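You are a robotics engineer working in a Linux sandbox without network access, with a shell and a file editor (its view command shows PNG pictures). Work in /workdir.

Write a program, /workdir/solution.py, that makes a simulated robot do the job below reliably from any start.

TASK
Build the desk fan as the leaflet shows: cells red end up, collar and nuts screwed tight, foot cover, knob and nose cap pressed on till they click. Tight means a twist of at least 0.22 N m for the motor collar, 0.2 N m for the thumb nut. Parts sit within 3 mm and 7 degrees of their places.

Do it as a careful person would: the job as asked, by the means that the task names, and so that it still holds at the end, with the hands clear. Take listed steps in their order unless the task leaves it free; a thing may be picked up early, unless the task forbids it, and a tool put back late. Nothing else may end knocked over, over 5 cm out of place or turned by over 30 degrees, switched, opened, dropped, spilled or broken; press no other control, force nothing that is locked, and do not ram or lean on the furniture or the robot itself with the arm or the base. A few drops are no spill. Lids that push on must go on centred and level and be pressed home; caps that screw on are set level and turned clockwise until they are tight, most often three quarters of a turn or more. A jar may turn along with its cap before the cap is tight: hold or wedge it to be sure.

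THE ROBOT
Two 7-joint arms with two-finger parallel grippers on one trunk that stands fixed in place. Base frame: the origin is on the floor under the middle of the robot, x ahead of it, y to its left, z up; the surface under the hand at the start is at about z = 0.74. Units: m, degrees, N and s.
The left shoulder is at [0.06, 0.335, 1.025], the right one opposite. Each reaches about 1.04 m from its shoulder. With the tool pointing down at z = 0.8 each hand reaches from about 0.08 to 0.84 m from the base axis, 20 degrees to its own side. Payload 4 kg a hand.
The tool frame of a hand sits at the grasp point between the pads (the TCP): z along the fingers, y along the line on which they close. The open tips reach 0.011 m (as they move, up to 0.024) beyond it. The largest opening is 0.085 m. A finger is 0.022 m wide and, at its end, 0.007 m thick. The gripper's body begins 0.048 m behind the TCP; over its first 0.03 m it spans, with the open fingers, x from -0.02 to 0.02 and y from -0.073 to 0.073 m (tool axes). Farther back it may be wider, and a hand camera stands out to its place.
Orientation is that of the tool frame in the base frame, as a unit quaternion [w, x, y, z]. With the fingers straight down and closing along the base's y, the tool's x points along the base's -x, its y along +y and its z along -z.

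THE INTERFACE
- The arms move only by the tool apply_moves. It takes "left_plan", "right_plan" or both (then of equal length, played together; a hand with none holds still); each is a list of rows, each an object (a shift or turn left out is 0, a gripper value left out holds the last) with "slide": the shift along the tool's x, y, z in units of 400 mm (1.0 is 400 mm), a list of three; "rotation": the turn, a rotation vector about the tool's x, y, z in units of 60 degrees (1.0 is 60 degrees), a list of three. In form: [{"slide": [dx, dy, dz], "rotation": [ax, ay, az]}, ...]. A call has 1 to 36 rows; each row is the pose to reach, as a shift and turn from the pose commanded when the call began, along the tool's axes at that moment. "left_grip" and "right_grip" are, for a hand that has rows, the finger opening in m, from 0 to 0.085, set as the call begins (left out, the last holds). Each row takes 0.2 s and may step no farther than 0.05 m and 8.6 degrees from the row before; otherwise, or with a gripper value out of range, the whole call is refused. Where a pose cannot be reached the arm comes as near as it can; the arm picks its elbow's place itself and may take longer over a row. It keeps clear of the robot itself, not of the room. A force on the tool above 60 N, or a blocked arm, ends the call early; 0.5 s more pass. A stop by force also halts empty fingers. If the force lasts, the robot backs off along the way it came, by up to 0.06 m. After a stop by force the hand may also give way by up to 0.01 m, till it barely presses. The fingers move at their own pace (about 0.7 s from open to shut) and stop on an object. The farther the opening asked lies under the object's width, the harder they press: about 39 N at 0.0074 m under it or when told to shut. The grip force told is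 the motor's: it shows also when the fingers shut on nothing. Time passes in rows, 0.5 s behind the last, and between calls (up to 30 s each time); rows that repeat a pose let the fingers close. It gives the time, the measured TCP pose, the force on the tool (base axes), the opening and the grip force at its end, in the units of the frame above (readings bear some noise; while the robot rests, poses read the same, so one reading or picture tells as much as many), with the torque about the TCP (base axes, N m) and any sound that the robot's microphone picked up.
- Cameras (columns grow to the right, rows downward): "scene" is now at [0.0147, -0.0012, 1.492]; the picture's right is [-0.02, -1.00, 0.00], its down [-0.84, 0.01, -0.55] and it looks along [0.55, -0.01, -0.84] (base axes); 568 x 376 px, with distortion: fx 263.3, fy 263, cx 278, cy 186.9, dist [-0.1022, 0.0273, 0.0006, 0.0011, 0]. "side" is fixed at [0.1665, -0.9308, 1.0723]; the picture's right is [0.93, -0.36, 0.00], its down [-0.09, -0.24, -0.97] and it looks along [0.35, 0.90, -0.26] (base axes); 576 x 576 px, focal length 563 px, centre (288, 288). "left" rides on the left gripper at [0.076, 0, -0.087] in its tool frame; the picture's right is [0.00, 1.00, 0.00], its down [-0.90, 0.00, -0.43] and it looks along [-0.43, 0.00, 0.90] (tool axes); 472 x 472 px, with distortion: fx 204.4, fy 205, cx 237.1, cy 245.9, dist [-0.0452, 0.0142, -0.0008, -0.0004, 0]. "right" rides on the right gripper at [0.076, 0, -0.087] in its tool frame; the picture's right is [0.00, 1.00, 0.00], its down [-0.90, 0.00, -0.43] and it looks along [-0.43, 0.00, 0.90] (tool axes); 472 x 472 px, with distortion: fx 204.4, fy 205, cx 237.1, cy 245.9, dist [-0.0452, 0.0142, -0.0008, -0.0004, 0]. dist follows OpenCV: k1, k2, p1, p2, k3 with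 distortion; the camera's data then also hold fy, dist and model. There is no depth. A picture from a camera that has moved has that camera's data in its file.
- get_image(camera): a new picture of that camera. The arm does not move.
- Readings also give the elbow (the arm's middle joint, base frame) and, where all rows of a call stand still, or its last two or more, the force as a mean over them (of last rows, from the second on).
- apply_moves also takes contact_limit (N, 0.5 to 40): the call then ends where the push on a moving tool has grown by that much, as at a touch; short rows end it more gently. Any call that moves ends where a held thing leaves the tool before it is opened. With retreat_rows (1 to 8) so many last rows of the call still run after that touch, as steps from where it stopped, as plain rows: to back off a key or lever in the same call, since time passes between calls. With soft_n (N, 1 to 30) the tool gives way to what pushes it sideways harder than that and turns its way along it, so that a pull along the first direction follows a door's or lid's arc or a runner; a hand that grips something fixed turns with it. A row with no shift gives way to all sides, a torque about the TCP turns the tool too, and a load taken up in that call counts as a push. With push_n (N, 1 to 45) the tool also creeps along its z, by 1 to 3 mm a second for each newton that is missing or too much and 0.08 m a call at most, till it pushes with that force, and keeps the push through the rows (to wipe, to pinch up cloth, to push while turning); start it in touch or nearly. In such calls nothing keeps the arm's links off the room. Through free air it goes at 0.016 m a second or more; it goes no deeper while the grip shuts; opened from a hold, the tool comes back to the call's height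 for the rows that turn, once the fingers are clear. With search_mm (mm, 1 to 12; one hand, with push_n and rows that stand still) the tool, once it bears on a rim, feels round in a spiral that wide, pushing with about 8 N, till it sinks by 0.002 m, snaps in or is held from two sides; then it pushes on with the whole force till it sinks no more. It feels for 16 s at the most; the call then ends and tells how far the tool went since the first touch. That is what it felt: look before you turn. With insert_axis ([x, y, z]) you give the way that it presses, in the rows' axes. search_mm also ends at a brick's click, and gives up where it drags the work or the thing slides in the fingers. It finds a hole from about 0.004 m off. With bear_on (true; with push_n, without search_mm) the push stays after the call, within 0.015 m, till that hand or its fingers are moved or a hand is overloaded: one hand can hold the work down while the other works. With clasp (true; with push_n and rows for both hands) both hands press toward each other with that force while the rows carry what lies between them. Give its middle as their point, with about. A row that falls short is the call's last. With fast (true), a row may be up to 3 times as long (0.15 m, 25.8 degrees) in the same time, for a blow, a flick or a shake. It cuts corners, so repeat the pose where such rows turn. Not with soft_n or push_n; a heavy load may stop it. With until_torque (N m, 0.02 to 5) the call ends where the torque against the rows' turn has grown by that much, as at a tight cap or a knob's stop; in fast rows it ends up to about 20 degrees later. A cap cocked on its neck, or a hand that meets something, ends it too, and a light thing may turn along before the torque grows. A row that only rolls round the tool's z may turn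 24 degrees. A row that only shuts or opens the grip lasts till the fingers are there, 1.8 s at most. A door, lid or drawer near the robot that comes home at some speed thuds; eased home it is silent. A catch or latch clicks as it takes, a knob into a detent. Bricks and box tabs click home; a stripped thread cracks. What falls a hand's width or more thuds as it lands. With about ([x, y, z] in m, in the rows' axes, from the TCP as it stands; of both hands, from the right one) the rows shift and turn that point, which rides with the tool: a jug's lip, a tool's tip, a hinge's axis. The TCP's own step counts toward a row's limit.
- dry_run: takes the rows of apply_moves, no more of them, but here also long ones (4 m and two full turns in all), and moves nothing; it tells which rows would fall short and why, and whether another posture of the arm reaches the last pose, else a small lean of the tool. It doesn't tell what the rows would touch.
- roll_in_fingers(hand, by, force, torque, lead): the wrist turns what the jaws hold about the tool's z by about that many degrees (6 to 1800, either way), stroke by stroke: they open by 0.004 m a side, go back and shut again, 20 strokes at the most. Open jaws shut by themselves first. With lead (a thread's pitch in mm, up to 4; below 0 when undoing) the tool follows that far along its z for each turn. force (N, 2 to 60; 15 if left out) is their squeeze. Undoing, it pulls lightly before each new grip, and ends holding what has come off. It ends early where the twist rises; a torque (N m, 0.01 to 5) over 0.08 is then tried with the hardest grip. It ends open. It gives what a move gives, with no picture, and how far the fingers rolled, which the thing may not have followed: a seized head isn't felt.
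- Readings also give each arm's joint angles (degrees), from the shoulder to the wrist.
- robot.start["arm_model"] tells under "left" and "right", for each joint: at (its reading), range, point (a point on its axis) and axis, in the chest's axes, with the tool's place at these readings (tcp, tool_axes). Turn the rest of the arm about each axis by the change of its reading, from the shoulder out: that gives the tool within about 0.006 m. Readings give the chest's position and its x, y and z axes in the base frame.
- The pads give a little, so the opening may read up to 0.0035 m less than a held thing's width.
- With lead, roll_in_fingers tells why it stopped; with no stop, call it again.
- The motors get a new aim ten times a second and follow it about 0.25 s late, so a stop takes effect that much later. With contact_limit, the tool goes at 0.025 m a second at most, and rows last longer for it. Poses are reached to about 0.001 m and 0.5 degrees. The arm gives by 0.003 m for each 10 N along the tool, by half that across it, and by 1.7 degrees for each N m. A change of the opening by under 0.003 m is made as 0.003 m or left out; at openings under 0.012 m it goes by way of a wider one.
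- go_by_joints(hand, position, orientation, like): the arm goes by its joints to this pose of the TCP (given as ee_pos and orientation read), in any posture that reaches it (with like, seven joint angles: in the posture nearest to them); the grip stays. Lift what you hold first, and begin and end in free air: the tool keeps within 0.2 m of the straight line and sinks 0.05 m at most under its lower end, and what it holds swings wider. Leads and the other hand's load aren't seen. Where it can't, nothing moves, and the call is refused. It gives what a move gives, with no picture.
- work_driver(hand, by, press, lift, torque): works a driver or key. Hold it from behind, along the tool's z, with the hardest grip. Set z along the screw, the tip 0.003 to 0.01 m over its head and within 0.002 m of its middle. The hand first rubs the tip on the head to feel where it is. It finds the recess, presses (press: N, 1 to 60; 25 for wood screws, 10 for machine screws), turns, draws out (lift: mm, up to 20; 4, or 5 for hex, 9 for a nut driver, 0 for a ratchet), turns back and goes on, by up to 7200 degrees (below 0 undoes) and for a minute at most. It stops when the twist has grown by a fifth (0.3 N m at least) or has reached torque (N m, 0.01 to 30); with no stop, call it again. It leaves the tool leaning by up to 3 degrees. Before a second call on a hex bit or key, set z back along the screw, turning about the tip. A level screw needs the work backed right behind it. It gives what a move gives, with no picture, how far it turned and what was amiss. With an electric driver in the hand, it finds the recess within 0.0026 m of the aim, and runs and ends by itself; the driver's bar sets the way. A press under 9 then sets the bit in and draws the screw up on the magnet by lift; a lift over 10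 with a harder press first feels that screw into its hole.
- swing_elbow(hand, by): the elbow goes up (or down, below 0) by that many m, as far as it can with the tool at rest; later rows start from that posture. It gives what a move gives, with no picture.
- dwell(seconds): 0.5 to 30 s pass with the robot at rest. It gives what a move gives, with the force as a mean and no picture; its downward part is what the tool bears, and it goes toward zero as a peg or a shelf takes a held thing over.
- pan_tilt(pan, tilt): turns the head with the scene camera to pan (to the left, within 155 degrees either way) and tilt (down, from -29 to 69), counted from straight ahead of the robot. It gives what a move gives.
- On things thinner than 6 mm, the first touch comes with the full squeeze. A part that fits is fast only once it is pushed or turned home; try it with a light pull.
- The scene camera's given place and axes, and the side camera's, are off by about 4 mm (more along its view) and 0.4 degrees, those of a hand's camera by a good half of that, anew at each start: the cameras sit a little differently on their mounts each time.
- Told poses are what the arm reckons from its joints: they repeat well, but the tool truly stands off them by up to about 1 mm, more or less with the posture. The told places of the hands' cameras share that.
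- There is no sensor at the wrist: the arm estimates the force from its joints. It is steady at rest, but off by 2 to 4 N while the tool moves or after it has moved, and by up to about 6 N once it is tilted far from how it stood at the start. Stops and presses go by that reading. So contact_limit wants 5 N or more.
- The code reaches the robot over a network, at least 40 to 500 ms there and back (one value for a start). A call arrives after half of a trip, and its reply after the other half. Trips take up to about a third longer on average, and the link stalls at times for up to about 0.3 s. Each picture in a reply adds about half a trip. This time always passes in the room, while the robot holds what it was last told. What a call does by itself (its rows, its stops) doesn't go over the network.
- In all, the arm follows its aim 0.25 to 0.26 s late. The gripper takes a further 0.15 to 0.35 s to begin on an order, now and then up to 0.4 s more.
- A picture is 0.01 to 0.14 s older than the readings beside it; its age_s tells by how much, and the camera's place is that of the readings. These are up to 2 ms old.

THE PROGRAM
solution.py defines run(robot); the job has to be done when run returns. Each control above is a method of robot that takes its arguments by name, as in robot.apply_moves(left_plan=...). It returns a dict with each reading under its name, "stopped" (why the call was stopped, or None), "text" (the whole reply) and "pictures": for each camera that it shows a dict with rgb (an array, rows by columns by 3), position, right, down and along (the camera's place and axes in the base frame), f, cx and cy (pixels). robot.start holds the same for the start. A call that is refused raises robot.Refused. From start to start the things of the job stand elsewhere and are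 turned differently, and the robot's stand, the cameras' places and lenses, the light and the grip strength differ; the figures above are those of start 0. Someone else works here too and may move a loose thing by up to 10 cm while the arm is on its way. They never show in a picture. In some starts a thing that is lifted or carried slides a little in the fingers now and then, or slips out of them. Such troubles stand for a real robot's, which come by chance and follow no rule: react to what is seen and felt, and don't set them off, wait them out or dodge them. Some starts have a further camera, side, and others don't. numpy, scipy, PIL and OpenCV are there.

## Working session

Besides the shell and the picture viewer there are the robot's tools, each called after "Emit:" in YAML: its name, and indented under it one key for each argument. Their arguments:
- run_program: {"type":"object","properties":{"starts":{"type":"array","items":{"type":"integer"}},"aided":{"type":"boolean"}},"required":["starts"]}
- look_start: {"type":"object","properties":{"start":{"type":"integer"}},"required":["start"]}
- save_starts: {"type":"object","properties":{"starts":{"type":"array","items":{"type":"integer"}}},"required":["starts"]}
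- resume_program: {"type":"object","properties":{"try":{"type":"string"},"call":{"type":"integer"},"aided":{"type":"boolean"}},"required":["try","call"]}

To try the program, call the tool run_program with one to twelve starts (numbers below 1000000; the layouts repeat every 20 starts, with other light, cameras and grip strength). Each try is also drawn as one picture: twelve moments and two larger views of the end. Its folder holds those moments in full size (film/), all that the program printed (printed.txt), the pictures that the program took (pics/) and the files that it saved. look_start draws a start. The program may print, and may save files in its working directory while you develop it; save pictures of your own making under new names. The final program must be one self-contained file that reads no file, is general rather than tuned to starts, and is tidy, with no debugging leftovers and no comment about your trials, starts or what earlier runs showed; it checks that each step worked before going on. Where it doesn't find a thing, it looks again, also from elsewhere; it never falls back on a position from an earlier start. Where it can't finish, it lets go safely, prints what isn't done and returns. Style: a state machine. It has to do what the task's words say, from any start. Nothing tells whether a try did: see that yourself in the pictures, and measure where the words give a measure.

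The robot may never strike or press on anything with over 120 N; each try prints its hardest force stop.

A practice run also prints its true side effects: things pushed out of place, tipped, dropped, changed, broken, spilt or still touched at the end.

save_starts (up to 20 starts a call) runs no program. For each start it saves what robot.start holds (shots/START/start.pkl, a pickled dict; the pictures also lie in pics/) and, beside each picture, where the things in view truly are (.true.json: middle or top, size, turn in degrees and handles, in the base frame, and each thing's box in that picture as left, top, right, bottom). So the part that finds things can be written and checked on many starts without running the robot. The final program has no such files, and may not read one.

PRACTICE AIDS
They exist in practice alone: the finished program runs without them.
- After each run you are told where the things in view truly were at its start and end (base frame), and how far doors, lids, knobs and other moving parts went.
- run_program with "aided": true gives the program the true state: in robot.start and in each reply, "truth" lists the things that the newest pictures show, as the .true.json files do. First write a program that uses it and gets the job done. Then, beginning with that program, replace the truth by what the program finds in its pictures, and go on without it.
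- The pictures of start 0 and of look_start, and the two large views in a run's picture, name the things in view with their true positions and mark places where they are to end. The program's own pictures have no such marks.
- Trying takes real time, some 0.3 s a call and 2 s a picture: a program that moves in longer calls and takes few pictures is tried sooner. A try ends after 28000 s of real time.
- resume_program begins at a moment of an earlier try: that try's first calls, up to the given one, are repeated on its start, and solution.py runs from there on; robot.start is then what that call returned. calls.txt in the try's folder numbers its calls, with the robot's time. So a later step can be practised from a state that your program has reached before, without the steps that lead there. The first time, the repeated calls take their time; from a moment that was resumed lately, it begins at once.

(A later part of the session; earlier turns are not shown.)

```bash
cd /workdir && cat src/d_bench.py
```

```text
# ---------------------------------------------------------------- the bench as far as it is known

TABLE_HEIGHT = 0.74
FIXED = 1e-4
LYING_FLAT = (4, 4, 0.3, 0.2, 0.2, 5)     # the freedom of a fit: mm and degrees
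IN_JIG = (1.5, 1.5, 0.5, FIXED, FIXED, 0.5)
LEANING = (4, 4, 4, 8, 8, 8)
LEAST_MERIT, GOOD_MERIT = 0.22, 0.42
NEARBY = 0.13
PLACED, PLACED_TURN = 3 * MM, 7


@dataclass(eq=False)
class Part(Body):
    """pose is None while the part is lost or in a hand."""
    kind: Kind = None
    seat: int = None                # the seat that it is in
    last_seen: np.ndarray = None
    disturbed: bool = False         # it may lie any way up
    fast: bool = False              # it has clicked, or has been felt to be tight
    tries: int = 0

    def place(self, pose):
        self.pose = pose
        if pose is not None:
            self.last_seen = self.middle


@dataclass
class Sighting:
    pose: np.ndarray
    freedom: tuple
    colour: float       # the share of its pixels that have the right colour
    edges: float        # the share of its edge points that have an edge under them
    count: int          # how many edge points show
    hole: float
    adrift: float       # how far it floats over all else or is sunk into the floor

    @property
    def merit(self):
        doubt = (0.85 if self.freedom == LEANING else 1) / (1 + (self.adrift / (6 * MM)) ** 4)
        return self.colour * self.edges * doubt * (1 + 0.15 * self.hole)


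class Bench:
    def __init__(self):
        self.base, self.jig, self.tray = Body(BASE), Body(JIG), Body(TRAY)
        self.fixtures = []
        self.parts = [Part(kind.shape, kind=kind) for kind in LEAFLET_ORDER for _ in kind.seats]
        self.table = TABLE_HEIGHT
        self.outline = None     # of all that stood on the table at the start

    def bodies(self, *without):
        return [body for body in (self.base, self.jig, self.tray, *self.fixtures, *self.parts)
                if body.pose is not None and body not in without]

    def assembly(self):
        return [self.base, *[part for part in self.parts if part.seat is not None]]

    def seat(self, kind, number):
        return self.base.pose @ frame(kind.seats[number])

    def free_seats(self, kind):
        taken = [part.seat for part in self.parts if part.kind is kind]
        return [number for number in range(len(kind.seats)) if number not in taken]

    def seat_under(self, part):
        """The seat that the part stands in, down to its thread or its catch at least, and how far it is from home."""
        for number in self.free_seats(part.kind):
            seat = nearest_likeness(part.kind, self.seat(part.kind, number), part.pose)
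            offset = part.middle - apply(seat, part.shape.middle)
            if norm(offset[:2]) < PLACED and abs(offset[2]) < part.kind.catch + PLACED \
                    and norm(turn_of(seat[:3, :3].T @ part.pose[:3, :3])[:3 if part.kind.symmetry else 2]) < PLACED_TURN:
                return number, offset[2]
        return None, None

    def cloud(self, *without):
        return np.vstack([apply(body.pose, body.shape.cloud) for body in self.bodies(*without)])

    def skyline(self, *without):
        return Skyline(self.cloud(*without), self.floor)

    def floor(self, points):
        """The height of the table or the tray under the points."""
        if self.tray.pose is None:
            return np.full(np.shape(points)[:-1], self.table)
        return self.table + TRAY_FLOOR * np.all(abs(apply(inverse(self.tray.pose), points)[..., :2]) < TRAY_HALF, axis=-1)

    def ground(self, low, high, gap, *without):
        """A grid of points on whatever is uppermost."""
        points = level_grid(low, high, self.table, gap)
        tops = np.full(points.shape[:2], 0.0)
        cloud = self.cloud(*without)
        cells = np.round((cloud[:, :2] - low) / gap).astype(int)
        inside = np.all((cells >= 0) & (cells < tops.shape[::-1]), axis=1)
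        np.maximum.at(tops, (cells[inside, 1], cells[inside, 0]), cloud[inside, 2])
        points[..., 2] = np.maximum(self.floor(points), cv2.morphologyEx(tops, cv2.MORPH_CLOSE, np.ones((3, 3))))
        return points

    def free_spots(self, part, radius, near):
        """A few spots of level floor with room for the part, each with a cost."""
        points = level_grid(self.outline.min(axis=0), self.outline.max(axis=0), 0, 0.01).reshape(-1, 3)
        points[:, 2] = self.floor(points)
        inside = np.array([cv2.pointPolygonTest(self.outline, tuple(point[:2]), True) for point in points])
        room = cKDTree(self.cloud(part)[:, :2]).query(points[:, :2])[0] - radius
        for other in set(self.bodies(part)) & set(self.parts):
            room[norm((points - other.middle)[:, :2]) < 0.7 * other.shape.radius] = 0
        costs = 6 * norm((points - near)[:, :2]) + 25 * np.maximum(0, 0.04 - room)
        costs[(inside < 0.03) | (room < 8 * MM)] = np.inf
        spots = []
        while len(spots) < 6 and costs.min() < np.inf:
            spots.append((points[costs.argmin()], costs.min()))
            costs[norm(points - spots[-1][0]) < 0.05] = np.inf
        return spots

    def find_fixtures(self, view):
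        """Finds the jig, the tray and the leaflet roughly in a view of the whole table; tells whether it did."""
        view.learn_table(np.array([0.58, -0.05, self.table]))
        points = level_grid((0.2, -0.9), (1.1, 0.6), self.table + 5 * MM, 3 * MM)
        teal = points[top_view([view], 'teal', points) > 0.5]
        for body, colour, bridged in ((self.jig, 'red', 0.03), (self.tray, 'tray', 0.01)):
            size = np.sort(np.ptp(body.shape.corners, axis=0)[:2])
            found = [self.square_pose(body, middle, yaw)
                     for middle, sides, yaw in blobs(top_view([view], colour, points) > 0.4, points, 6 * MM, bridged)
                     if norm(np.sort(sides) - size) < 0.08]
            if body is self.jig:
                found = [pose for pose in found if np.sum(norm(teal - pose[:3, 3]) < 0.075) > 200]
            else:
                found = [pose for pose in found if norm(pose[:3, 3] - self.jig.pose[:3, 3]) < 0.5]
            if not found:
                return False
            body.pose = found[0]
        self.base.pose = self.jig.pose.copy()
        self.fixtures = [Body(LEAFLET, find_leaflet(view, self.jig.pose[:3, 3]))]
        return True

    def move_base(self, motion):
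        for body in self.assembly():
            body.pose = motion @ body.pose

    def fit_base(self, views, held):
        """Follows the base as it shifts in the jig, if enough of it shows."""
        others = [held, *[body for body in self.bodies() if body not in self.assembly()]]
        moved = fit(self.assembly(), views, others, IN_JIG, (3, 2, 2, 1.5))
        if edge_support([Body(body.shape, moved @ body.pose) for body in self.assembly()], views, others)[0] > 0.3:
            self.move_base(moved)

    def fit_mount(self, camera, views):
        """Fits the empty base and the camera's mount together; tells whether they agree.

        The base's rims have two edges each, which a fit can mistake for one another, so it has several goes.
        """
        goes = []
        for x, y in itertools.product((0, -3 * MM, 3 * MM), repeat=2):
            camera.mount_error = frame((x, y, 0))
            pose = fit([self.base], views, [self.jig], (3, 3, 0.7, FIXED, FIXED, 1), (6, 5, 4, 3, 3, 2, 2, 1.5, 1.5),
                       camera=camera) @ self.base.pose
            goes.append((edge_support([Body(BASE, pose)], views, [self.jig])[0], pose, camera.mount_error))
            if goes[-1][0] > 0.68:
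                break
        support, self.base.pose, camera.mount_error = max(goes, key=lambda go: go[0])
        self.jig.pose = self.base.pose.copy()
        return support > 0.45

    def fit_jig(self, views):
        middle = self.jig.middle[:2]
        points = level_grid(middle - 0.2, middle + 0.2, self.table + 5 * MM, 2 * MM)
        for centre, _, yaw in blobs(top_view(views, 'red', points) > 0.5, points, 6 * MM, 0.03)[:1]:
            self.jig.pose = self.square_pose(self.jig, centre, yaw)
            self.base.pose = self.jig.pose.copy()

    def square_pose(self, body, middle, yaw):
        """The pose of a plate on the table that is about square with the robot, from its blob."""
        return frame([*middle, self.table], turn(Z, wrap(4 * yaw) / 4)) @ frame(-body.shape.middle * (1 - Z))

    def sighting(self, part, pose, views, freedom=None, patches=None):
        """How well the views bear out the part in this pose, or in the one that its edges are fitted to."""
        others = self.bodies(part)
        if freedom:
            pose = fit([Body(part.shape, pose)], views, others, freedom, (5, 4, 3, 2, 2, 1.5)) @ pose
        body = Body(part.shape, pose)
        patches = patches or [Patch(view, part.shape, body.middle, 1.3 * part.shape.radius, others) for view in views]
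        cloud = apply(pose, part.shape.cloud)
        adrift = (cloud[:, 2] - self.floor(cloud)).min()
        if adrift > 2 * MM:
            adrift = min(adrift, cKDTree(cloud).query(self.cloud(part), distance_upper_bound=0.03)[0].min())
        return Sighting(pose, freedom, colour_match(patches, pose), *edge_support([body], views, others),
                        hole_shows(views, part.kind, pose) if part.kind.hole else 0, adrift)

    def identify(self, part, mark, point, views, upright=False):
        """The best sighting of the part, any way up, with that mark over this point of the ground."""
        kind, shape, others = part.kind, part.shape, self.bodies(part)
        mark = mark.corners.mean(axis=0)
        reach = norm(shape.corners - mark).max()
        patches = [Patch(view, shape, point + 0.4 * reach * Z, 1.15 * reach + 0.006, others) for view in views]
        trials = [(up, LYING_FLAT) for up in faces(kind)[:1 if upright else None]]
        if not upright and norm(self.cloud(part)[:, :2] - point[:2]).min() < reach:
            trials += [(up, LEANING) for up in faces(kind) + slants(kind)]
        found = []
        for up, freedom in trials:
            poses = []
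            for yaw in np.arange(0, (kind.symmetry or 1) if abs(up[2]) == 1 else 360, min(15, 0.6 / shape.radius)):
                axes = turn(Z, yaw) @ swing(up, Z)
                poses.append(frame(point - axes @ mark * (1, 1, 0) - (shape.corners @ axes[2]).min() * Z, axes))
            best = max(poses, key=lambda pose: colour_match(patches, pose))
            if colour_match(patches, best) < 0.2:
                continue
            best = climb(patches, best, shape, freedom)
            if colour_match(patches, best) < 0.4:
                continue
            found.append(self.sighting(part, best, views, freedom, patches))
            if abs(up[2]) < 0.1 and not kind.reversible:
                other_way = turned(found[-1].pose, turn(best[:3, :3] @ up, 180), apply(found[-1].pose, shape.middle))
                found.append(self.sighting(part, other_way, views, freedom, patches))
        return max(found, key=lambda sighting: sighting.merit, default=None)

    def clues(self, part, mark, views, low, high):
        """Points of the ground between low and high over which an unexplained blob may be that mark."""
        size = np.sort(np.ptp(mark.corners, axis=0))
        hollow = getattr(mark, 'bore', 0) > 0.5 * size[2] / 2
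        ground = self.ground(low, high, 2 * MM, part)
        found = []
        for height in {mark.corners[:, 2].mean(), min(np.ptp(part.shape.corners, axis=0)) / 2}:
            share = top_view(views, mark.colour, ground + height * Z, self.bodies(part))
            for least in (0.55, 0.25):
                for middle, sides, _ in blobs(share > least, ground, 0 if hollow else min(0.5 * size[0], 0.012)):
                    if 0.4 * size[1] < max(sides) + 2 * MM < 2.6 * part.shape.radius \
                            and all(norm(point[:2] - middle) > 0.5 * size[1] for point in found):
                        column, row = np.round((middle - low) / (2 * MM)).astype(int)
                        heights = ground[max(0, row - 2):row + 3, max(0, column - 2):column + 3, 2]
                        found.append(np.append(middle, np.median(heights)))
        return found

    def search(self, part, views, low, high, upright=False):
        """All sightings of the part in the views, the best first."""
        found = [self.identify(part, mark, point, views, upright)
                 for mark in part.shape.marks for point in self.clues(part, mark, views, low, high)]
        found = sorted(filter(None, found), key=lambda sighting: -sighting.merit)
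        middles = [apply(sighting.pose, part.shape.middle) for sighting in found]
        return [sighting for n, sighting in enumerate(found) if sighting.merit > LEAST_MERIT
                and all(norm(middles[n] - better) > part.shape.radius for better in middles[:n])]

    def take_stock(self, kind, views, low, high):
        """Finds the parts of a kind as they were laid out, and the holders that cells stand in."""
        missing = [part for part in self.parts if part.kind is kind and part.pose is None]
        sample = Part(CELL_IN_HOLDER if kind is CELL else kind.shape, kind=kind)
        found = self.search(sample, views, low, high, upright=kind is not COVER) if missing else []
        for part, sighting in zip(missing, found):
            part.place(sighting.pose)
            if kind is CELL:
                self.fixtures.append(Body(CELL_HOLDER, sighting.pose))

    def locate(self, part, views):
        """Fits the part to the views where it was, or else looks for it round there; tells whether they show it."""
        found = []
        if part.pose is not None:
            found = [self.sighting(part, part.pose, views, LYING_FLAT if self.lies_flat(part) else LEANING)]
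        any_way_up = part.disturbed or not found or found[0].hole < 0
        if any_way_up or found[0].merit < GOOD_MERIT:
            low, high = part.last_seen[:2] - NEARBY, part.last_seen[:2] + NEARBY
            found += self.search(part, views, low, high, upright=not any_way_up and part.pose[2, 2] > 0.99)
        best = max(found, default=None,
                   key=lambda sighting: sighting.merit - norm(apply(sighting.pose, part.shape.middle) - part.last_seen) * 2)
        part.place(best.pose if best and best.merit > LEAST_MERIT else None)
        return part.pose is not None

    def still_there(self, part, view, earlier):
        """Whether a new view shows the part where the earlier ones did; it is fitted to them all."""
        if self.sighting(part, part.pose, [view]).colour < 0.4:
            return False
        freedom = LYING_FLAT if self.lies_flat(part) else LEANING
        alone = self.sighting(part, part.pose, [view], freedom)
        if norm(apply(alone.pose, part.shape.middle) - part.middle) > 3 * MM:
            return False
        part.place(self.sighting(part, part.pose, [view, *earlier], freedom).pose)
        return True

    def lies_flat(self, part):
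        return abs(part.pose[2, :3]).max() > np.cos(np.radians(1.5))

    def check_neighbours(self, part, views):
        """Finds again those loose parts round the part that the views no longer show in their places."""
        for other in self.parts:
            if other is not part and other.seat is None and other.pose is not None \
                    and norm(other.middle - part.last_seen) < NEARBY + other.shape.radius:
                sighting = self.sighting(other, other.pose, views)
                if sighting.count > 40 and sighting.colour < 0.3 and not self.locate(other, views):
                    other.disturbed = True


def find_leaflet(view, jig):
    """The leaflet's pose, from the line behind the jig along which the table gives way to paper."""
    best, gap = (-np.inf, None), 4 * MM
    for yaw in range(-30, 31, 2):
        pose = frame(jig, turn(Z, yaw))
        points = apply(pose, level_grid((0.08, -0.4), (0.3, 0.4), 0, gap))
        paper = view.sample(view.tones[..., 2].copy(), points) > view.camera.table_tone[2] + 0.35
        paper = cv2.blur(np.float32(paper & (view.sample(view.share('teal'), points) < 0.5)), (3, round(LEAFLET_WIDTH / gap)))
        step = paper[:, 4:] - paper[:, :-4]
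        row, column = np.unravel_index(step.argmax(), step.shape)
        if step.max() > best[0]:
            best = step.max(), frame(points[row, column + 2], pose[:3, :3] @ turn(Y, LEAFLET_LEAN))
    return best[1]


def likenesses(kind, pose):
    """The poses in which the part looks the same as in this one."""
    level = np.cross(Z, pose[:3, 2])
    if not kind.symmetry and norm(level) > 0.05:
        pose = frame(pose[:3, 3], swing(pose[:3, 1], unit(level) * np.sign(level @ pose[:3, 1] + 1e-9)) @ pose[:3, :3])
    flips = [np.eye(4)] + [turned(np.eye(4), turn(X, 180), kind.shape.middle)] * kind.reversible
    return [pose @ flip @ frame(axes=turn(Z, a)) for flip in flips for a in range(0, 360, kind.symmetry or 15)]


def nearest_likeness(kind, pose, other):
    return min(likenesses(kind, pose), key=lambda likeness: norm((likeness - other)[:3, :3].ravel()))


def faces(kind):
    """The part's own directions that can point up when it lies flat."""
    ups = [Z] if kind.reversible else [Z, -Z]
    return ups + ([X, Y] if kind.symmetry == 180 else [X] if kind.shape.radius < 0.05 else [])


def slants(kind):
    """Those that may point up when it leans on something."""
    angles = (25, 60, 120, 155) if kind.shape.radius < 0.05 else (20,)
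    return [turn(axis, a) @ Z for a in angles for axis in ((X, Y) if kind.symmetry == 180 else (Y,))]
```

```bash
cd /workdir && cat src/e_arm.py src/f_plan.py
```

```text
# ---------------------------------------------------------------- an arm

SHOULDERS = {'left': np.array([0.06, 0.335, 1.025]), 'right': np.array([0.06, -0.335, 1.025])}
UPPER_ARM, FOREARM, HAND = 0.4207, 0.3144, 0.3095
STRETCH = (0.29, 0.726)     # from the shoulder to the wrist
MOST_BEND, MOST_TWIST = 110, 140
ELBOW_UP = [0, 20, 0, 80, 0, 80, 0]
WIDE_OPEN = 0.085
TRAVEL_GAP = 14 * MM
ROW_TURN, MOST_ROWS = 8.4, 36
GIVE = 0.3 * MM     # for each newton along the tool
PUSH_STEP = 1.5 * MM


class Slipped(Exception):
    """The part has left the fingers."""


class Blocked(Exception):
    """A move through free air met something or fell short."""


def pointing(direction, yaw):
    """The tool's axes with the fingers along direction and the camera on the side of yaw."""
    return swing(-Z, direction) @ turn(Z, yaw) @ np.diag([1.0, -1, -1])


def raised(pose, height):
    return shifted(pose, height * Z)


class Arm:
    def __init__(self, robot, side, bench):
        self.robot, self.side, self.bench = robot, side, bench
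        self.shoulder = SHOULDERS[side]
        self.home = frame(self.shoulder * (0, 1.55, 1) + 0.36 * X, pointing(-Z, 0))
        self.camera = Camera(robot.start['pictures'][side])
        self.reading = robot.start
        self.aim = self.pose    # the commanded pose, from which rows are counted
        self.load = None        # the held part's body, posed in the tool's frame
        self.clicks = 0         # how many have been heard

    @property
    def pose(self):
        w, x, y, z = self.reading[self.side + '_orientation']
        return frame(self.reading[self.side + '_ee_pos'], Rotation.from_quat([x, y, z, w]).as_matrix())

    @property
    def width(self):
        return self.reading[self.side + '_grip_width']

    @property
    def force(self):
        return np.array(self.reading[self.side + '_contact_force'])

    @property
    def torque(self):
        return np.array(self.reading[self.side + '_torque'])

    @property
    def held(self):
        return Body(self.load.shape, self.pose @ self.load.pose)

    # ---- reach

    def to_wrist(self, pose):
        return pose[:3, 3] - HAND * pose[:3, 2] - self.shoulder

    def twist(self, pose):
        """About what the last joint reads in this pose."""
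        return wrap(bearing(swing(pose[:3, 2], -Z) @ pose[:3, 0]) - bearing(self.to_wrist(pose)))

    def overreach(self, pose):
        """1 if the wrist would be too far out or bent too far, -1 if it would be too near, else 0."""
        offset = self.to_wrist(pose)
        length = norm(offset)
        if length < STRETCH[0] or offset[0] < 0.1:
            return -1
        if length > STRETCH[1]:
            return 1
        dip = np.degrees(np.arccos((FOREARM ** 2 + length ** 2 - UPPER_ARM ** 2) / (2 * FOREARM * length)))
        return int(angle(turn(unit(np.cross(Z, offset)), dip) @ offset, pose[:3, 2]) > MOST_BEND)

    def strain(self, pose):
        """How awkward the pose is; infinite if it is out of reach."""
        twist = self.twist(pose)
        if abs(twist) > MOST_TWIST or self.overreach(pose):
            return np.inf
        stretch = max(0, norm(self.to_wrist(pose)) - 0.7)
        return (twist / 130) ** 2 + (angle(pose[:3, 2], -Z) / 35) ** 2 + (stretch / 0.04) ** 2

    def within_reach(self, pose, about):
        """The pose, leant about a point as far as it takes to reach it."""
        side = unit(np.cross(about - self.shoulder, Z))
        for _ in range(30):
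            way = self.overreach(pose)
            if not way:
                break
            pose = turned(pose, turn(side, 2 * way), about)
        return pose

    # ---- moves

    def between(self, a, b, step, step_turn=ROW_TURN):
        """Poses from a to b; the hand turns the way round that its last joint allows."""
        yaws = [bearing(self.to_wrist(pose)) + self.twist(pose) for pose in (a, b)]
        lean = turn_of(swing(a[:3, 2], b[:3, 2]))
        shift = b[:3, 3] - a[:3, 3]
        count = max(1, int(np.ceil(max(norm(shift) / step, (norm(lean) + abs(yaws[1] - yaws[0])) / step_turn) - 1e-6)))
        return [frame(a[:3, 3] + t * shift, pointing(turn(lean, t) @ a[:3, 2], yaws[0] + t * (yaws[1] - yaws[0])))
                for t in np.arange(1, count + 1) / count]

    def rows(self, poses):
        steps = [inverse(self.aim) @ pose for pose in poses]
        return [{'slide': (step[:3, 3] / 0.4).tolist(), 'rotation': (turn_of(step[:3, :3]) / 60).tolist()} for step in steps]

    def move(self, *goals, step=0.04, opening=None, rest=0, **stops):
        """Goes straight from goal to goal. Tells whether one of the stops asked for ended the move."""
        path = [pose for a, b in zip((self.aim, *goals), goals) for pose in self.between(a, b, step)]
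        path += path[-1:] * rest
        options = stops if opening is None else {**stops, self.side + '_grip': float(np.clip(opening, 0, WIDE_OPEN))}
        for first in range(0, len(path), MOST_ROWS):
            poses = path[first:first + MOST_ROWS]
            self.reading = self.robot.apply_moves(**{self.side + '_plan': self.rows(poses)}, **options)
            self.clicks += any(sound in str(self.reading.get('heard')) for sound in ('click', 'snap'))
            stopped, short = self.reading['stopped'], 'out of reach' in self.reading['text']
            self.aim = self.pose if stopped or short else poses[-1]
            if self.load and opening is None and ('left the tool' in (stopped or '') or self.width < 2 * MM):
                raise Slipped
            if stopped and not stops or short and norm(poses[-1][:3, 3] - self.pose[:3, 3]) > 4 * MM:
                raise Blocked(stopped or 'the arm fell short')
            if stopped:
                return True
        return False

    def grip(self, opening):
        self.move(self.aim, opening=opening)

    def settle(self):
        """Takes the little that the joints' friction left over into the next move."""
        if norm(self.force) > 15:
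            raise Blocked('the hand leans on something')
        self.aim = self.pose

    def approach(self, pose):
        self.move(pose, step=0.012, rest=2)
        self.settle()

    def feel(self, pose, force, step=4 * MM):
        """Goes toward the pose till it meets that force; tells whether it did."""
        return self.move(pose, step=step, rest=1, contact_limit=force)

    def feel_round(self, force):
        """Feels in a spiral for the hole under the held part and pushes it in; gives the pose that it ends in."""
        self.move(self.aim, rest=1, push_n=force, search_mm=4, insert_axis=(-self.aim[2, :3]).tolist())
        pose = self.pose
        self.aim = raised(pose, -max(0, self.force[2]) * GIVE)
        self.move(pose, step=2 * MM)
        return pose

    def push(self, force):
        """Presses down step by step till something clicks or that force is reached, and eases off again."""
        clicks, most = self.clicks, self.force[2] + force
        for _ in range(int(force * 2 * GIVE / PUSH_STEP) + 4):
            self.feel(raised(self.aim, -PUSH_STEP), 25)
            if self.clicks > clicks or self.force[2] > most:
                break
        self.move(raised(self.aim, self.pose[2, 3] - self.aim[2, 3]), step=5 * MM, contact_limit=40)

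    def wind(self, axis, degrees, pitch=0, **options):
        """Turns about an upright axis, following a thread of that pitch."""
        angles = spaced(0, abs(degrees), ROW_TURN - 0.1)[1:] * np.sign(degrees)
        return self.move(*[raised(turned(self.aim, turn(Z, a), axis), pitch * a / 360) for a in angles], **options)

    def untwist(self, axis, opening):
        """Opens the fingers and tells the twist about an upright axis that went with it.

        The reading's own error stays while the arm rests, and so drops out.
        """
        force, torque = self.force, self.torque
        self.move(self.aim, opening=opening, rest=2)
        return (torque - self.torque + np.cross(self.pose[:3, 3] - axis, force - self.force))[2]

    def turned_since(self, pose, most):
        """By how much the hand has turned about the upright since it was in that pose; most is what was asked."""
        return most / 2 + wrap(bearing(self.aim[:3, 1]) - bearing(pose[:3, 1]) - most / 2)

    def headroom(self, pose, skyline, opening):
        """How far the hand has to rise from this pose to pass over everything, with its load."""
        rise = skyline.rise(pose, hand_boxes(0, opening, TRAVEL_GAP))
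        if self.load:
            rise = max(rise, skyline.rise(pose @ self.load.pose, solid_boxes(self.load.shape, TRAVEL_GAP)))
        return rise + TRAVEL_GAP

    def travel(self, goal, opening=None):
        """Goes to the goal up, over and down, as high as it takes to pass what stands between."""
        self.raise_elbow()
        skyline, widest = self.bench.skyline(), max(self.width, opening or 0)
        step = 0.02 if self.load else 0.035
        path = [self.aim, *self.between(self.aim, goal, step)]
        for _ in range(2):
            heights = maximum_filter1d([pose[2, 3] + self.headroom(pose, skyline, widest) for pose in path], 3)
            heights = np.maximum(heights, [pose[2, 3] for pose in path])
            heights = np.minimum(np.maximum.accumulate(heights), np.maximum.accumulate(heights[::-1])[::-1])
            path = [raised(pose, height - pose[2, 3]) for pose, height in zip(path, heights)]
            path = [self.within_reach(pose, pose[:3, 3]) for pose in path]
        if opening is not None and path[0][2, 3] > self.aim[2, 3] + MM:
            self.move(path[0], step=step)
        corner = path[-1:] * 2 * int(path[-1][2, 3] > goal[2, 3] + MM)    # the arm lags, and would cut it
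        self.move(*path, *corner, goal, step=1.3 * step, opening=opening, rest=2)
        self.settle()

    def raise_elbow(self):
        """Brings the elbow back up if it has drifted to one side, where it costs the last joint its range."""
        axis, elbow = unit(self.to_wrist(self.pose)), self.reading[self.side + '_elbow'] - self.shoulder
        spoke = elbow - (elbow @ axis) * axis
        droop = norm(spoke) * norm(axis[:2]) - spoke[2]
        if droop > 0.07 * norm(spoke):
            self.reading = self.robot.swing_elbow(hand=self.side, by=float(droop))
            self.aim = self.pose

    def unfold(self):
        """Goes home in the posture that the reach is reckoned for."""
        x, y, z, w = Rotation.from_matrix(self.home[:3, :3]).as_quat()
        self.reading = self.robot.go_by_joints(hand=self.side, position=self.home[:3, 3].tolist(),
                                               orientation=[w, x, y, z], like=ELBOW_UP)
        self.aim = self.pose

    def park(self):
        if norm(self.pose[:3, 3] - self.home[:3, 3]) > 0.02:
            self.travel(self.home)

    # ---- pictures

    def view(self):
        picture = self.robot.get_image(camera=self.side)['pictures'][self.side]
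        return View(self.camera, picture, Body(hand_shape(self.width), self.pose))

    def look(self, target, distance, slope=0, side=0, twist=0):
        """A view of the target from slope degrees off the vertical, toward side, counted from the shoulder's side."""
        outward, skyline = bearing(target - self.shoulder), self.bench.skyline()
        sight = turn(np.cross(heading(outward + side), Z), slope) @ -Z
        axes = pointing(unit(sight - Z + 0.25 * heading(outward + twist)), outward + twist)
        for distance in distance + np.arange(0, 0.2, 0.01):
            pose = self.within_reach(frame(target - distance * sight - axes @ CAMERA, axes), target)
            if self.headroom(pose, skyline, WIDE_OPEN) <= 0:
                break
        self.travel(pose, WIDE_OPEN)
        return self.view()


# ---------------------------------------------------------------- planning a grasp

SLANTS = (0, 8, 15, 22, 30, 37, 45, 53, 60, 75, 90, 105, 120, 127, 135, 143, 150, 165, 180)
MOST_LEAN = 62
PLAYS = (14 * MM, 7 * MM)       # by how much the fingers are wider than the part on their way in
TIGHT, ROOMY, UNDER = 1.5 * MM, 6 * MM, 1.2 * MM    # gaps beside and under the fingers
LIFT = 0.05
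LEAST_STROKE = 40


@dataclass
class Stance:
    pose: np.ndarray    # the part's
    opening: float
    fall: float         # the part is let go this far over the pose
    cost: float


@dataclass
class Plan:
    arm: Arm
    grip: Grip
    hold: np.ndarray    # the tool's pose in the part's frame
    start: Stance
    goal: Stance
    seat: int           # None if the part is only put down
    cost: float
    in_place: bool = False  # the part is in its seat already, but not yet fast


def holds(kind, seating):
    """Each grip with the tool's pose in the part's frame, and what that costs; a slanted pad takes it near its corner."""
    for grip, slant in itertools.product(kind.grips, sorted({*SLANTS, *np.negative(SLANTS[:-1])}, key=abs)):
        if seating and (not grip.fits or abs(slant) > MOST_LEAN):
            continue
        depths = spaced(*grip.depth, max(1.5 * MM, np.ptp(grip.depth) / 4))[::-1]
        for closing, depth in itertools.product([Y] if grip.across is None else [grip.across, -grip.across], depths):
            along = turn(closing, slant) @ (X if abs(closing[2]) == 1 else -Z)
            axes = np.column_stack([np.cross(closing, along), closing, along])
            aside = 5 * MM * np.clip(axes[2, 0] / 0.3, -1, 1) * (abs(slant) < 45 and abs(closing[2]) < 1)
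            hold = frame(grip.centre + axes @ (aside, 0, depth - fingertip(grip.width)), axes)
            yield grip, hold, 0.8 * ((grip.depth[1] - depth) / np.ptp(grip.depth)) ** 2


def crowding(tool, grip, opening, skyline, beside):
    """How far the hand would have to rise for its fingers to close, with that gap beside them."""
    return skyline.rise(tool, hand_boxes(grip.width, opening, beside)) + UNDER


def best_stance(arm, grip, hold, choices, skyline, rise, most_fall, most_cost, shape=None):
    """Of the part's poses with their costs, the one in which the arm best has it in this hold.

    If the part's shape is given, the hand has to come down over that too.
    """
    ranked = []
    for pose, cost in choices:
        tool = pose @ hold
        if angle(tool[:3, 2], -Z) <= MOST_LEAN and abs(tool[2, 1]) < 0.3 and arm.strain(tool) < np.inf:
            ranked.append((cost + arm.strain(raised(tool, rise)) + 4 * abs(tool[2, 1]), pose))
    best = None
    for (cost, pose), play in itertools.product(sorted(ranked, key=lambda choice: choice[0]), PLAYS):
        if cost >= most_cost:
            break
        tool, opening = pose @ hold, min(grip.width + play, WIDE_OPEN)
        if shape and crowding(tool, grip, opening, Skyline(apply(pose, shape.cloud)), TIGHT) > 0:
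            continue
        fall = max(0, crowding(tool, grip, opening, skyline, TIGHT))
        if fall <= most_fall:
            cost += fall / 0.01 + 0.3 * PLAYS.index(play) + (crowding(tool, grip, opening, skyline, ROOMY) > fall + MM)
            if cost < most_cost:
                best, most_cost = Stance(pose, opening, fall, cost), cost
    return best


def stroke_range(arm, tool, axis, grip, opening, skyline, step):
    """How far the hand can turn about an upright axis: clockwise and counterclockwise, in degrees."""
    limits = []
    for way in (-step, step):
        free = 0
        while abs(free) < 2 * MOST_TWIST:
            pose = turned(tool, turn(Z, free + way), axis)
            if arm.strain(pose) == np.inf or crowding(pose, grip, opening, skyline, TIGHT) > 0:
                break
            free += way
        limits.append(free)
    return limits


def goal_stance(arm, kind, grip, hold, goals, skyline, seating, most_cost=np.inf):
    """The best stance at one of the goals; a part that only slides into its seat may be let go a little over it."""
    rise = kind.entry + 0.025 if seating else LIFT
    most_fall = np.clip(kind.entry - 6 * MM, 0, 12 * MM) * (seating and kind.joint == 'slide')
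    goal = best_stance(arm, grip, hold, goals, skyline, rise, most_fall, most_cost)
    if goal and seating and kind.joint == 'screw':
        span = np.ptp(stroke_range(arm, goal.pose @ hold, goal.pose[:3, 3], grip, goal.opening, skyline, 4))
        if span < LEAST_STROKE:
            return None
        goal.cost += 200 / span - 0.7
    return goal


def best_plan(arm, bench, part, goals, seat=None):
    """The cheapest way for the arm to take the part to one of the goals, which come with their costs."""
    kind, skyline, best = part.kind, bench.skyline(part), None
    starts = [(pose, 0) for pose in likenesses(kind, part.pose)]
    for grip, hold, cost in holds(kind, seat is not None):
        left = (best.cost if best else np.inf) - cost
        start = best_stance(arm, grip, hold, starts, skyline, LIFT, 0, left, kind.shape)
        goal = start and goal_stance(arm, kind, grip, hold, goals, skyline, seat is not None, left - start.cost)
        if goal and start.cost + goal.cost < left:
            best = Plan(arm, grip, hold, start, goal, seat, cost + start.cost + goal.cost)
    return best


def seat_goals(bench, kind, seat):
    return [(pose, 0) for pose in likenesses(kind, bench.seat(kind, seat))]


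def rest_goals(arm, bench, part, up, near):
    """Poses on free spots with this direction of the part up, best those with its top toward the arm."""
    kind, tip = part.kind, swing(up, Z)
    corners = (kind.shape.corners - kind.shape.middle) @ tip.T
    goals = []
    for spot, cost in bench.free_spots(part, norm(corners[:, :2]).max(), near):
        for yaw in range(0, 360, 15):
            axes = turn(Z, yaw) @ tip
            pose = frame(spot - corners[:, 2].min() * Z - axes @ kind.shape.middle, axes)
            goals.append((pose, cost + 1 + axes[:2, 2] @ unit((spot - arm.shoulder)[:2])))
    return goals
```

```bash
cd /workdir && cat src/g_machine.py
```

```text
# ---------------------------------------------------------------- the state machine

MOST_TRIES, MOST_SECONDS = 14, 4500
HOVER = 14 * MM
TOUCH, GRIPPED_PRESS, FINGERTIP_PRESS = 6, 22, 46   # N
TIGHT_TWIST, STOP_TWIST = 0.26, 0.35                # N m
TEST_TURN, MOST_STROKES = 12, 90


class GiveUp(Exception):
    """The job cannot be taken any farther."""


class Job:
    """Each state is a method that returns the next state."""

    def __init__(self, robot):
        self.robot, self.bench = robot, Bench()
        self.arms = [Arm(robot, side, self.bench) for side in SHOULDERS]
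        self.arm, self.part, self.plan = self.arms[0], None, None
        self.views = []         # of the part, since it was last moved
        self.load_support = 0   # how clearly the held part's edges showed when it was taken

    def work(self):
        state = self.survey
        while state:
            if self.arm.reading['time_s'] > MOST_SECONDS and not self.arm.load:
                raise GiveUp('the work takes too long')
            try:
                state = state()
            except Slipped:
                state = self.dropped
            except (Blocked, self.robot.Refused) as reason:
                print('Blocked:', reason)
                self.count_try()
                state = self.back_off

    def count_try(self):
        if self.part is None:
            raise GiveUp('the arms cannot look round the bench')
        self.part.tries += 1
        if self.part.tries > MOST_TRIES:
            raise GiveUp(f'the {self.part.kind.name} does not go into its place')

    def use(self, arm):
        if arm is not self.arm:
            self.arm.park()
        self.arm = arm
        return arm

    def arms_for(self, point):
        """The arms, the one on the point's side of the jig first."""
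        return self.arms if point[1] > self.bench.jig.pose[1, 3] + 0.08 else self.arms[::-1]

    # ---- finding things

    def survey(self):
        bench = self.bench
        for arm in self.arms:
            arm.unfold()
        for pan, tilt in ((-8, 48), (-20, 55), (5, 42)):
            self.robot.pan_tilt(pan=pan, tilt=tilt)
            picture = self.robot.get_image(camera='scene')['pictures']['scene']
            if bench.find_fixtures(View(Camera(picture), picture)):
                break
        else:
            raise GiveUp('the jig and the tray are not to be seen')
        views = []
        for arm, side in zip(self.arms, (1, -1)):
            self.calibrate(self.use(arm))
            views.append([arm.look(bench.base.pose[:3, 3] + (x, side * y, 0), 0.25) for x in (0.07, -0.13) for y in (0.22, 0.38)])
        left, right = views
        outline = Body(TRAY_OUTLINE, bench.tray.pose)
        bench.tray.pose = fit([outline], right, [bench.base], (8, 8, FIXED, FIXED, FIXED, 3), (8, 6, 4, 3)) @ outline.pose
        middle, tray = bench.base.pose[:2, 3], bench.tray.pose[:2, 3]
        for kind in (DRUM, GUARD, ROTOR, COVER):
            bench.take_stock(kind, left, middle + (-0.3, 0.08), middle + (0.36, 0.56))
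        for kind in (CELL, SWITCH, MOTOR, COLLAR, KNOB, BUSH, NUT, CAP):
            bench.take_stock(kind, right, tray - 0.18, tray + 0.18)
        bench.outline = cv2.convexHull(bench.cloud(*bench.fixtures)[:, :2].astype(np.float32))[:, 0]
        return self.choose

    def calibrate(self, arm):
        """Learns how the arm's camera sits, from views of the base from all round."""
        bench = self.bench
        for distance in (0.19, 0.23, 0.16):
            middle = bench.base.pose[:3, 3] + (-0.025, 0, 0.02)
            views = [arm.look(middle, distance, *stand) for stand in ((0, 0, 0), (35, 0, 0), (25, 70, 80), (25, -70, -80))]
            views[0].learn_table(bench.base.pose[:3, 3])
            if arm is self.arms[0]:
                bench.fit_jig(views)
            if bench.fit_mount(arm.camera, views):
                return
        raise GiveUp('the base is not to be made out in the jig')

    def choose(self):
        """Takes up the next part of the leaflet."""
        waiting = [part for part in self.bench.parts if part.seat is None]
        if not waiting:
            return None
        self.part = min((part for part in waiting if part.kind is waiting[0].kind), key=lambda part: part.pose is None)
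        return self.look

    def look(self):
        """Looks at the part from close by."""
        bench, part = self.bench, self.part
        self.count_try()
        if part.last_seen is None:
            return self.search
        target = part.last_seen
        arm = self.use(self.arms_for(target)[0])
        stands = [(35, 0), (0, 0)]
        if part.disturbed:
            stands = [(35, 110), (35, -110)] + stands
        elif part.pose is not None and abs(part.pose[2, 2]) < 0.5:
            stands[0] = 45, wrap(2 * (bearing(part.pose[:3, 2]) - bearing(target - arm.shoulder))) / 2
        self.views = [arm.look(target, 0.13 + 0.6 * part.shape.radius, *stand) for stand in stands]
        if not bench.locate(part, self.views):
            return self.search
        if norm(part.middle - target) > 0.03:
            return self.look
        part.disturbed = False
        bench.check_neighbours(part, self.views)
        return self.make_plan

    def search(self):
        """Looks for a lost part round where it was, and then all over the bench."""
        bench, part = self.bench, self.part
        part.disturbed, middle = True, bench.base.pose[:3, 3]
        spots = [middle + (x, y, 0) for x in (-0.17, -0.02, 0.12) for y in np.arange(-0.48, 0.5, 0.16)]
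        likeliest = part.last_seen
        if likeliest is None:
            likeliest = bench.tray.middle if part.shape.radius < 0.05 else middle + 0.3 * Y
        for spot in sorted(spots, key=lambda spot: norm(spot - likeliest)):
            arm = self.use(self.arms_for(spot)[0])
            views = [arm.look(spot, 0.22, slope) for slope in (0, 25)]
            found = bench.search(part, views, spot[:2] - NEARBY, spot[:2] + NEARBY)
            if found:
                part.place(found[0].pose)
                return self.look
        raise GiveUp(f'the {part.kind.name} is not to be found')

    # ---- moving a part

    def destinations(self, arm, body, seat):
        """Where the arm may take the part, the best first: the seat or None, and the poses with their costs."""
        bench, part = self.bench, self.part
        if seat is not None:
            yield seat, seat_goals(bench, part.kind, seat)
        for up in [Z] if body.pose[2, 2] > 0.7 else [Z, Y, -Y, X, -X]:
            near = body.middle if up @ body.pose[2, :3] < 0.99 else bench.base.pose[:3, 3] - 0.1 * X
            yield None, rest_goals(arm, bench, part, up, near)

    def make_plan(self):
        """Plans to take the part to its seat, or else to put it down in a better way."""
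        bench, part, arms = self.bench, self.part, self.arms_for(self.part.middle)
        seat, height = bench.seat_under(part)
        if seat is not None and height < PLACED and (part.fast or part.kind.joint == 'slide'):
            return self.done(seat)
        in_place, part.fast = seat is not None, False
        seat = seat if in_place else bench.free_seats(part.kind)[0]
        for choices in zip(*[self.destinations(arm, part, seat) for arm in arms]):
            for arm, (number, goals) in zip(arms, choices):
                self.plan = best_plan(arm, bench, part, goals, number)
                if self.plan and (number is not None or not in_place):
                    self.plan.in_place = in_place
                    return self.pick
        print(f'The {part.kind.name} seems to lie where the fingers cannot take it.')
        part.disturbed, part.tries = True, part.tries + 3
        return self.look

    def pick(self):
        """Makes sure from just over the part that it is still there, and takes it."""
        bench, part, plan = self.bench, self.part, self.plan
        arm, part.pose = self.use(plan.arm), plan.start.pose
        tool = part.pose @ plan.hold
        over = Skyline(apply(part.pose, part.shape.cloud)).rise(tool, hand_boxes(0, plan.start.opening, 0))
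        arm.travel(arm.within_reach(raised(tool, over + 6 * MM), tool[:3, 3]), plan.start.opening)
        if not bench.still_there(part, arm.view(), self.views):
            return self.look
        part.disturbed = True
        if arm.feel(part.pose @ plan.hold, 8, step=5 * MM):
            return self.back_off
        arm.grip(0)
        if not -4 * MM < arm.width - plan.grip.width < 2.5 * MM:
            arm.grip(plan.start.opening)
            return self.back_off
        pose = inverse(arm.pose) @ part.pose
        arm.load, part.pose = Body(part.shape, shifted(pose, -apply(pose, plan.grip.centre) * Y)), None
        part.disturbed, self.load_support = False, self.fit_load(arm.view())
        if plan.in_place:
            return self.fasten()
        arm.move(raised(arm.aim, 0.02), step=0.01)
        return self.carry

    def fit_load(self, view):
        """Fits the held part's place between the fingers a little better; tells how clearly its edges show there."""
        arm, axes = self.arm, turn(Z, bearing(self.arm.pose[:3, 1]) - 90)
        moved = fit([arm.held], [view], [], (1, 0.6, 0.1, 0.3, 0.3, 1), axes=axes)
        arm.load.pose = inverse(arm.pose) @ moved @ arm.held.pose
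        return edge_support([arm.held], [view], [])[0]

    def load_has_slid(self, view):
        """Follows the held part in the fingers. One that is held off its middle can swing as well as slide."""
        arm, held = self.arm, self.arm.held
        pinch = apply(held.pose, self.plan.grip.centre)
        slide = fit_slide(held, arm.pose[:3, 2], view, self.bench.bodies())
        arm.load.pose = shifted(arm.load.pose, slide * Z)
        support, before = self.fit_load(view), self.load_support
        self.load_support = support
        if support < 0.7 * before and norm(held.middle - pinch) > 12 * MM:
            swung = fit_swing(held, arm.pose, pinch, view)
            if edge_support([swung], [view], [])[0] > max(0.3, 1.4 * support):
                arm.load.pose = inverse(arm.pose) @ swung.pose
                self.load_support = self.fit_load(view)
                return True
        return slide > 2.5 * MM

    def goal_tool(self):
        """The tool's pose with the part at its goal."""
        plan, goal = self.plan, self.plan.goal.pose
        if plan.seat is not None:
            goal = nearest_likeness(self.part.kind, self.bench.seat(self.part.kind, plan.seat), goal)
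        return goal @ inverse(self.arm.load.pose)

    def carry(self):
        """Takes the part to just over its goal, and looks how it and its seat stand."""
        arm, seating = self.arm, self.plan.seat is not None
        arm.travel(raised(self.goal_tool(), self.part.kind.entry * seating + HOVER))
        view = arm.view()
        if self.load_has_slid(view):
            print(f'The {self.part.kind.name} has slid in the fingers.')
            self.count_try()
            return self.new_goal
        if not seating:
            return self.put_down
        self.bench.fit_base([view], arm.held)
        return self.insert

    def new_goal(self):
        """Finds a goal for the part as it is held now."""
        arm, plan, skyline = self.arm, self.plan, self.bench.skyline()
        plan.hold = inverse(arm.load.pose)
        for seat, goals in self.destinations(arm, arm.held, plan.seat):
            goal = goal_stance(arm, self.part.kind, plan.grip, plan.hold, goals, skyline, seat is not None)
            if goal:
                plan.goal, plan.seat = goal, seat
                return self.carry
        self.lay_aside()
        return self.look

    def let_go(self, opening):
        arm, pose = self.arm, self.arm.held.pose
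        arm.load = None
        self.part.place(pose)
        arm.grip(opening)

    def put_down(self):
        self.arm.feel(raised(self.goal_tool(), -3 * MM), TOUCH)
        self.let_go(self.plan.goal.opening)
        self.part.place(self.plan.goal.pose)
        return self.look

    def lay_aside(self):
        """Lowers the held part on to the nearest free spot, whichever way up it is, and lets go."""
        arm, held = self.arm, self.arm.held
        spots = self.bench.free_spots(self.part, held.shape.radius + 0.01, held.middle)
        pose = shifted(arm.pose, (spots[0][0] - held.middle) * (1 - Z)) if spots else arm.pose
        pose = raised(pose, arm.headroom(pose, self.bench.skyline(), arm.width))
        arm.travel(arm.within_reach(pose, pose[:3, 3]))
        arm.feel(raised(arm.aim, -0.1), TOUCH)
        self.part.disturbed = True
        self.let_go(arm.width + PLAYS[0])

    def dropped(self):
        arm, part = self.arm, self.part
        print(f'The {part.kind.name} has slipped out of the fingers.')
        part.last_seen = np.append(arm.held.middle[:2], self.bench.table + 0.02)
        part.pose, part.disturbed, arm.load = None, True, None
        arm.grip(self.plan.grip.width + PLAYS[-1])
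        return self.back_off

    def back_off(self):
        """Draws the hand back up. With the part still in it, it is tried again, or now and then taken anew."""
        arm, kind = self.arm, self.part.kind
        if arm.load and self.plan.seat is not None and kind.catch \
                and norm(arm.held.pose[:3, 3] - self.bench.seat(kind, self.plan.seat)[:3, 3]) < kind.catch + MM:
            self.let_go(self.plan.goal.opening)
        arm.move(arm.within_reach(raised(arm.pose, 0.03), arm.pose[:3, 3]), step=0.01)
        if not arm.load:
            return self.look
        if self.part.tries % 3:
            return self.carry
        self.plan.seat = None
        return self.new_goal

    # ---- fitting a part

    def gap(self):
        """How far the held part is over its seat."""
        return self.arm.pose[2, 3] - self.goal_tool()[2, 3]

    def insert(self):
        """Lowers the part into its seat, feeling round for it if it meets a rim."""
        arm, kind, tool, fall = self.arm, self.part.kind, self.goal_tool(), self.plan.goal.fall
        arm.approach(raised(tool, kind.entry + 4 * MM))
        arm.clicks, depth = 0, tool[2, 3] + (fall or -2 * MM)
        caught = max(fall, kind.catch) + 2.5 * MM
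        for force in (TOUCH + 2, GRIPPED_PRESS - 2, None):
            if not arm.feel(raised(tool, depth - tool[2, 3]), TOUCH) or self.gap() < caught:
                return self.fasten()
            if force:
                tool = arm.feel_round(force)
        self.count_try()
        return self.back_off

    def fasten(self):
        return {'slide': self.release, 'click': self.press, 'screw': self.screw}[self.part.kind.joint]

    def press(self):
        """Presses the part home in the fingers."""
        arm = self.arm
        if not arm.clicks:
            arm.push(GRIPPED_PRESS)
        self.part.fast, arm.clicks = arm.clicks > 0, 0
        self.let_go(self.plan.goal.opening)
        return self.check if self.part.fast else self.press_with_tips

    def press_with_tips(self):
        """Presses harder than the pads hold: with the fingertips on the part's top, either side of its middle."""
        arm, part = self.arm, self.part
        seat = self.bench.seat(part.kind, self.plan.seat)
        top, opening = apply(seat, np.ptp(part.shape.corners[:, 2]) * Z), 0.3 * self.plan.grip.width
        axes = swing(arm.pose[:3, 2], -Z) @ arm.pose[:3, :3]
        tool = arm.within_reach(frame(top + fingertip(opening) * Z, axes), top)
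        arm.travel(raised(tool, part.kind.catch + HOVER))
        arm.move(arm.aim, opening=opening, rest=4)
        arm.feel(raised(tool, -3 * MM), TOUCH)
        arm.push(FINGERTIP_PRESS)
        part.fast, arm.clicks = arm.clicks > 0, 0
        return self.check

    def screw(self):
        """Turns the part clockwise, stroke by stroke, till it holds a twist that shows it to be tight."""
        arm, kind = self.arm, self.part.kind
        axis, opening = arm.held.pose[:3, 3], self.plan.grip.width + PLAYS[-1]
        height, (clockwise, back) = self.screwing_height(axis, opening)
        end, at, total = clockwise + TEST_TURN, 0, 0
        for _ in range(MOST_STROKES):
            before = arm.aim
            if arm.wind(axis, end - at, kind.pitch, until_torque=STOP_TWIST):
                arm.wind(axis, -TEST_TURN, rest=1)
            done = arm.turned_since(before, end - at)
            at, total = at + done, total - done
            self.part.fast = arm.untwist(axis, opening) > TIGHT_TWIST
            if self.part.fast or total > 360 * (kind.catch + 3 * MM) / kind.pitch:
                break
            if at < end + 2 * TEST_TURN:
                before = arm.aim
                arm.wind(axis, back - at)
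                at += arm.turned_since(before, back - at)
            arm.move(raised(arm.aim, height - arm.aim[2, 3]))
            arm.grip(0)
        return self.release

    def screwing_height(self, axis, opening):
        """The hand's height for a deep grip on the part once it is home, and how far the hand can turn there."""
        arm, grip, skyline = self.arm, self.plan.grip, self.bench.skyline()
        spare = grip.depth[1] - fingertip(grip.width) + apply(arm.load.pose, grip.centre)[2]
        choices = []
        for deeper in np.array([1, 0.5, 0]) * max(0, spare) * -arm.aim[2, 2]:
            tool = raised(arm.aim, -self.gap() - deeper)
            choices.append((tool[2, 3], stroke_range(arm, tool, axis, grip, opening, skyline, 4)))
        return next(choice for choice in choices if np.ptp(choice[1]) >= 0.7 * np.ptp(choices[-1][1]))

    def release(self):
        self.let_go(self.plan.goal.opening)
        return self.check

    def check(self):
        """Looks whether the part is in its seat, and has not stuck on the way down."""
        arm, bench, part = self.arm, self.bench, self.part
        part.place(nearest_likeness(part.kind, bench.seat(part.kind, self.plan.seat), part.pose))
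        self.views = [arm.look(part.middle, 0.12 + 0.6 * part.shape.radius, *stand) for stand in ((10, 0), (40, 30))]
        best = max((bench.sighting(part, raised(part.pose, height * MM), self.views, LEANING) for height in (0, 3, 6)),
                   key=lambda sighting: sighting.merit)
        offset = apply(best.pose, part.shape.middle) - part.middle
        if best.merit < 0.12 or norm(offset[:2]) > PLACED + MM or offset[2] > PLACED:
            part.place(best.pose)
            part.disturbed = True
        elif part.fast or part.kind.joint == 'slide':
            return self.done(self.plan.seat)
        return self.look

    def done(self, seat):
        part = self.part
        part.seat, part.pose = seat, nearest_likeness(part.kind, self.bench.seat(part.kind, seat), part.pose)
        print(f'The {part.kind.name} is in its place.')
        return self.choose

    # ---- the end

    def finish(self):
        """Puts down what is held, takes the hands clear and says what is left to do."""
        for step in (self.lay_aside, self.lay_aside, lambda: self.let_go(WIDE_OPEN)):
            if self.arm.load:
                with contextlib.suppress(Slipped, Blocked, self.robot.Refused):
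                    step()
        for arm in self.arms * 2:
            with contextlib.suppress(Blocked, self.robot.Refused):
                arm.park()
        left = [part.kind.name for part in self.bench.parts if part.seat is None]
        print('Not done: ' + ', '.join(left) if left else 'The fan is built.')


def run(robot):
    job = Job(robot)
    try:
        job.work()
    except GiveUp as reason:
        print('Giving up:', reason)
    job.finish()
```

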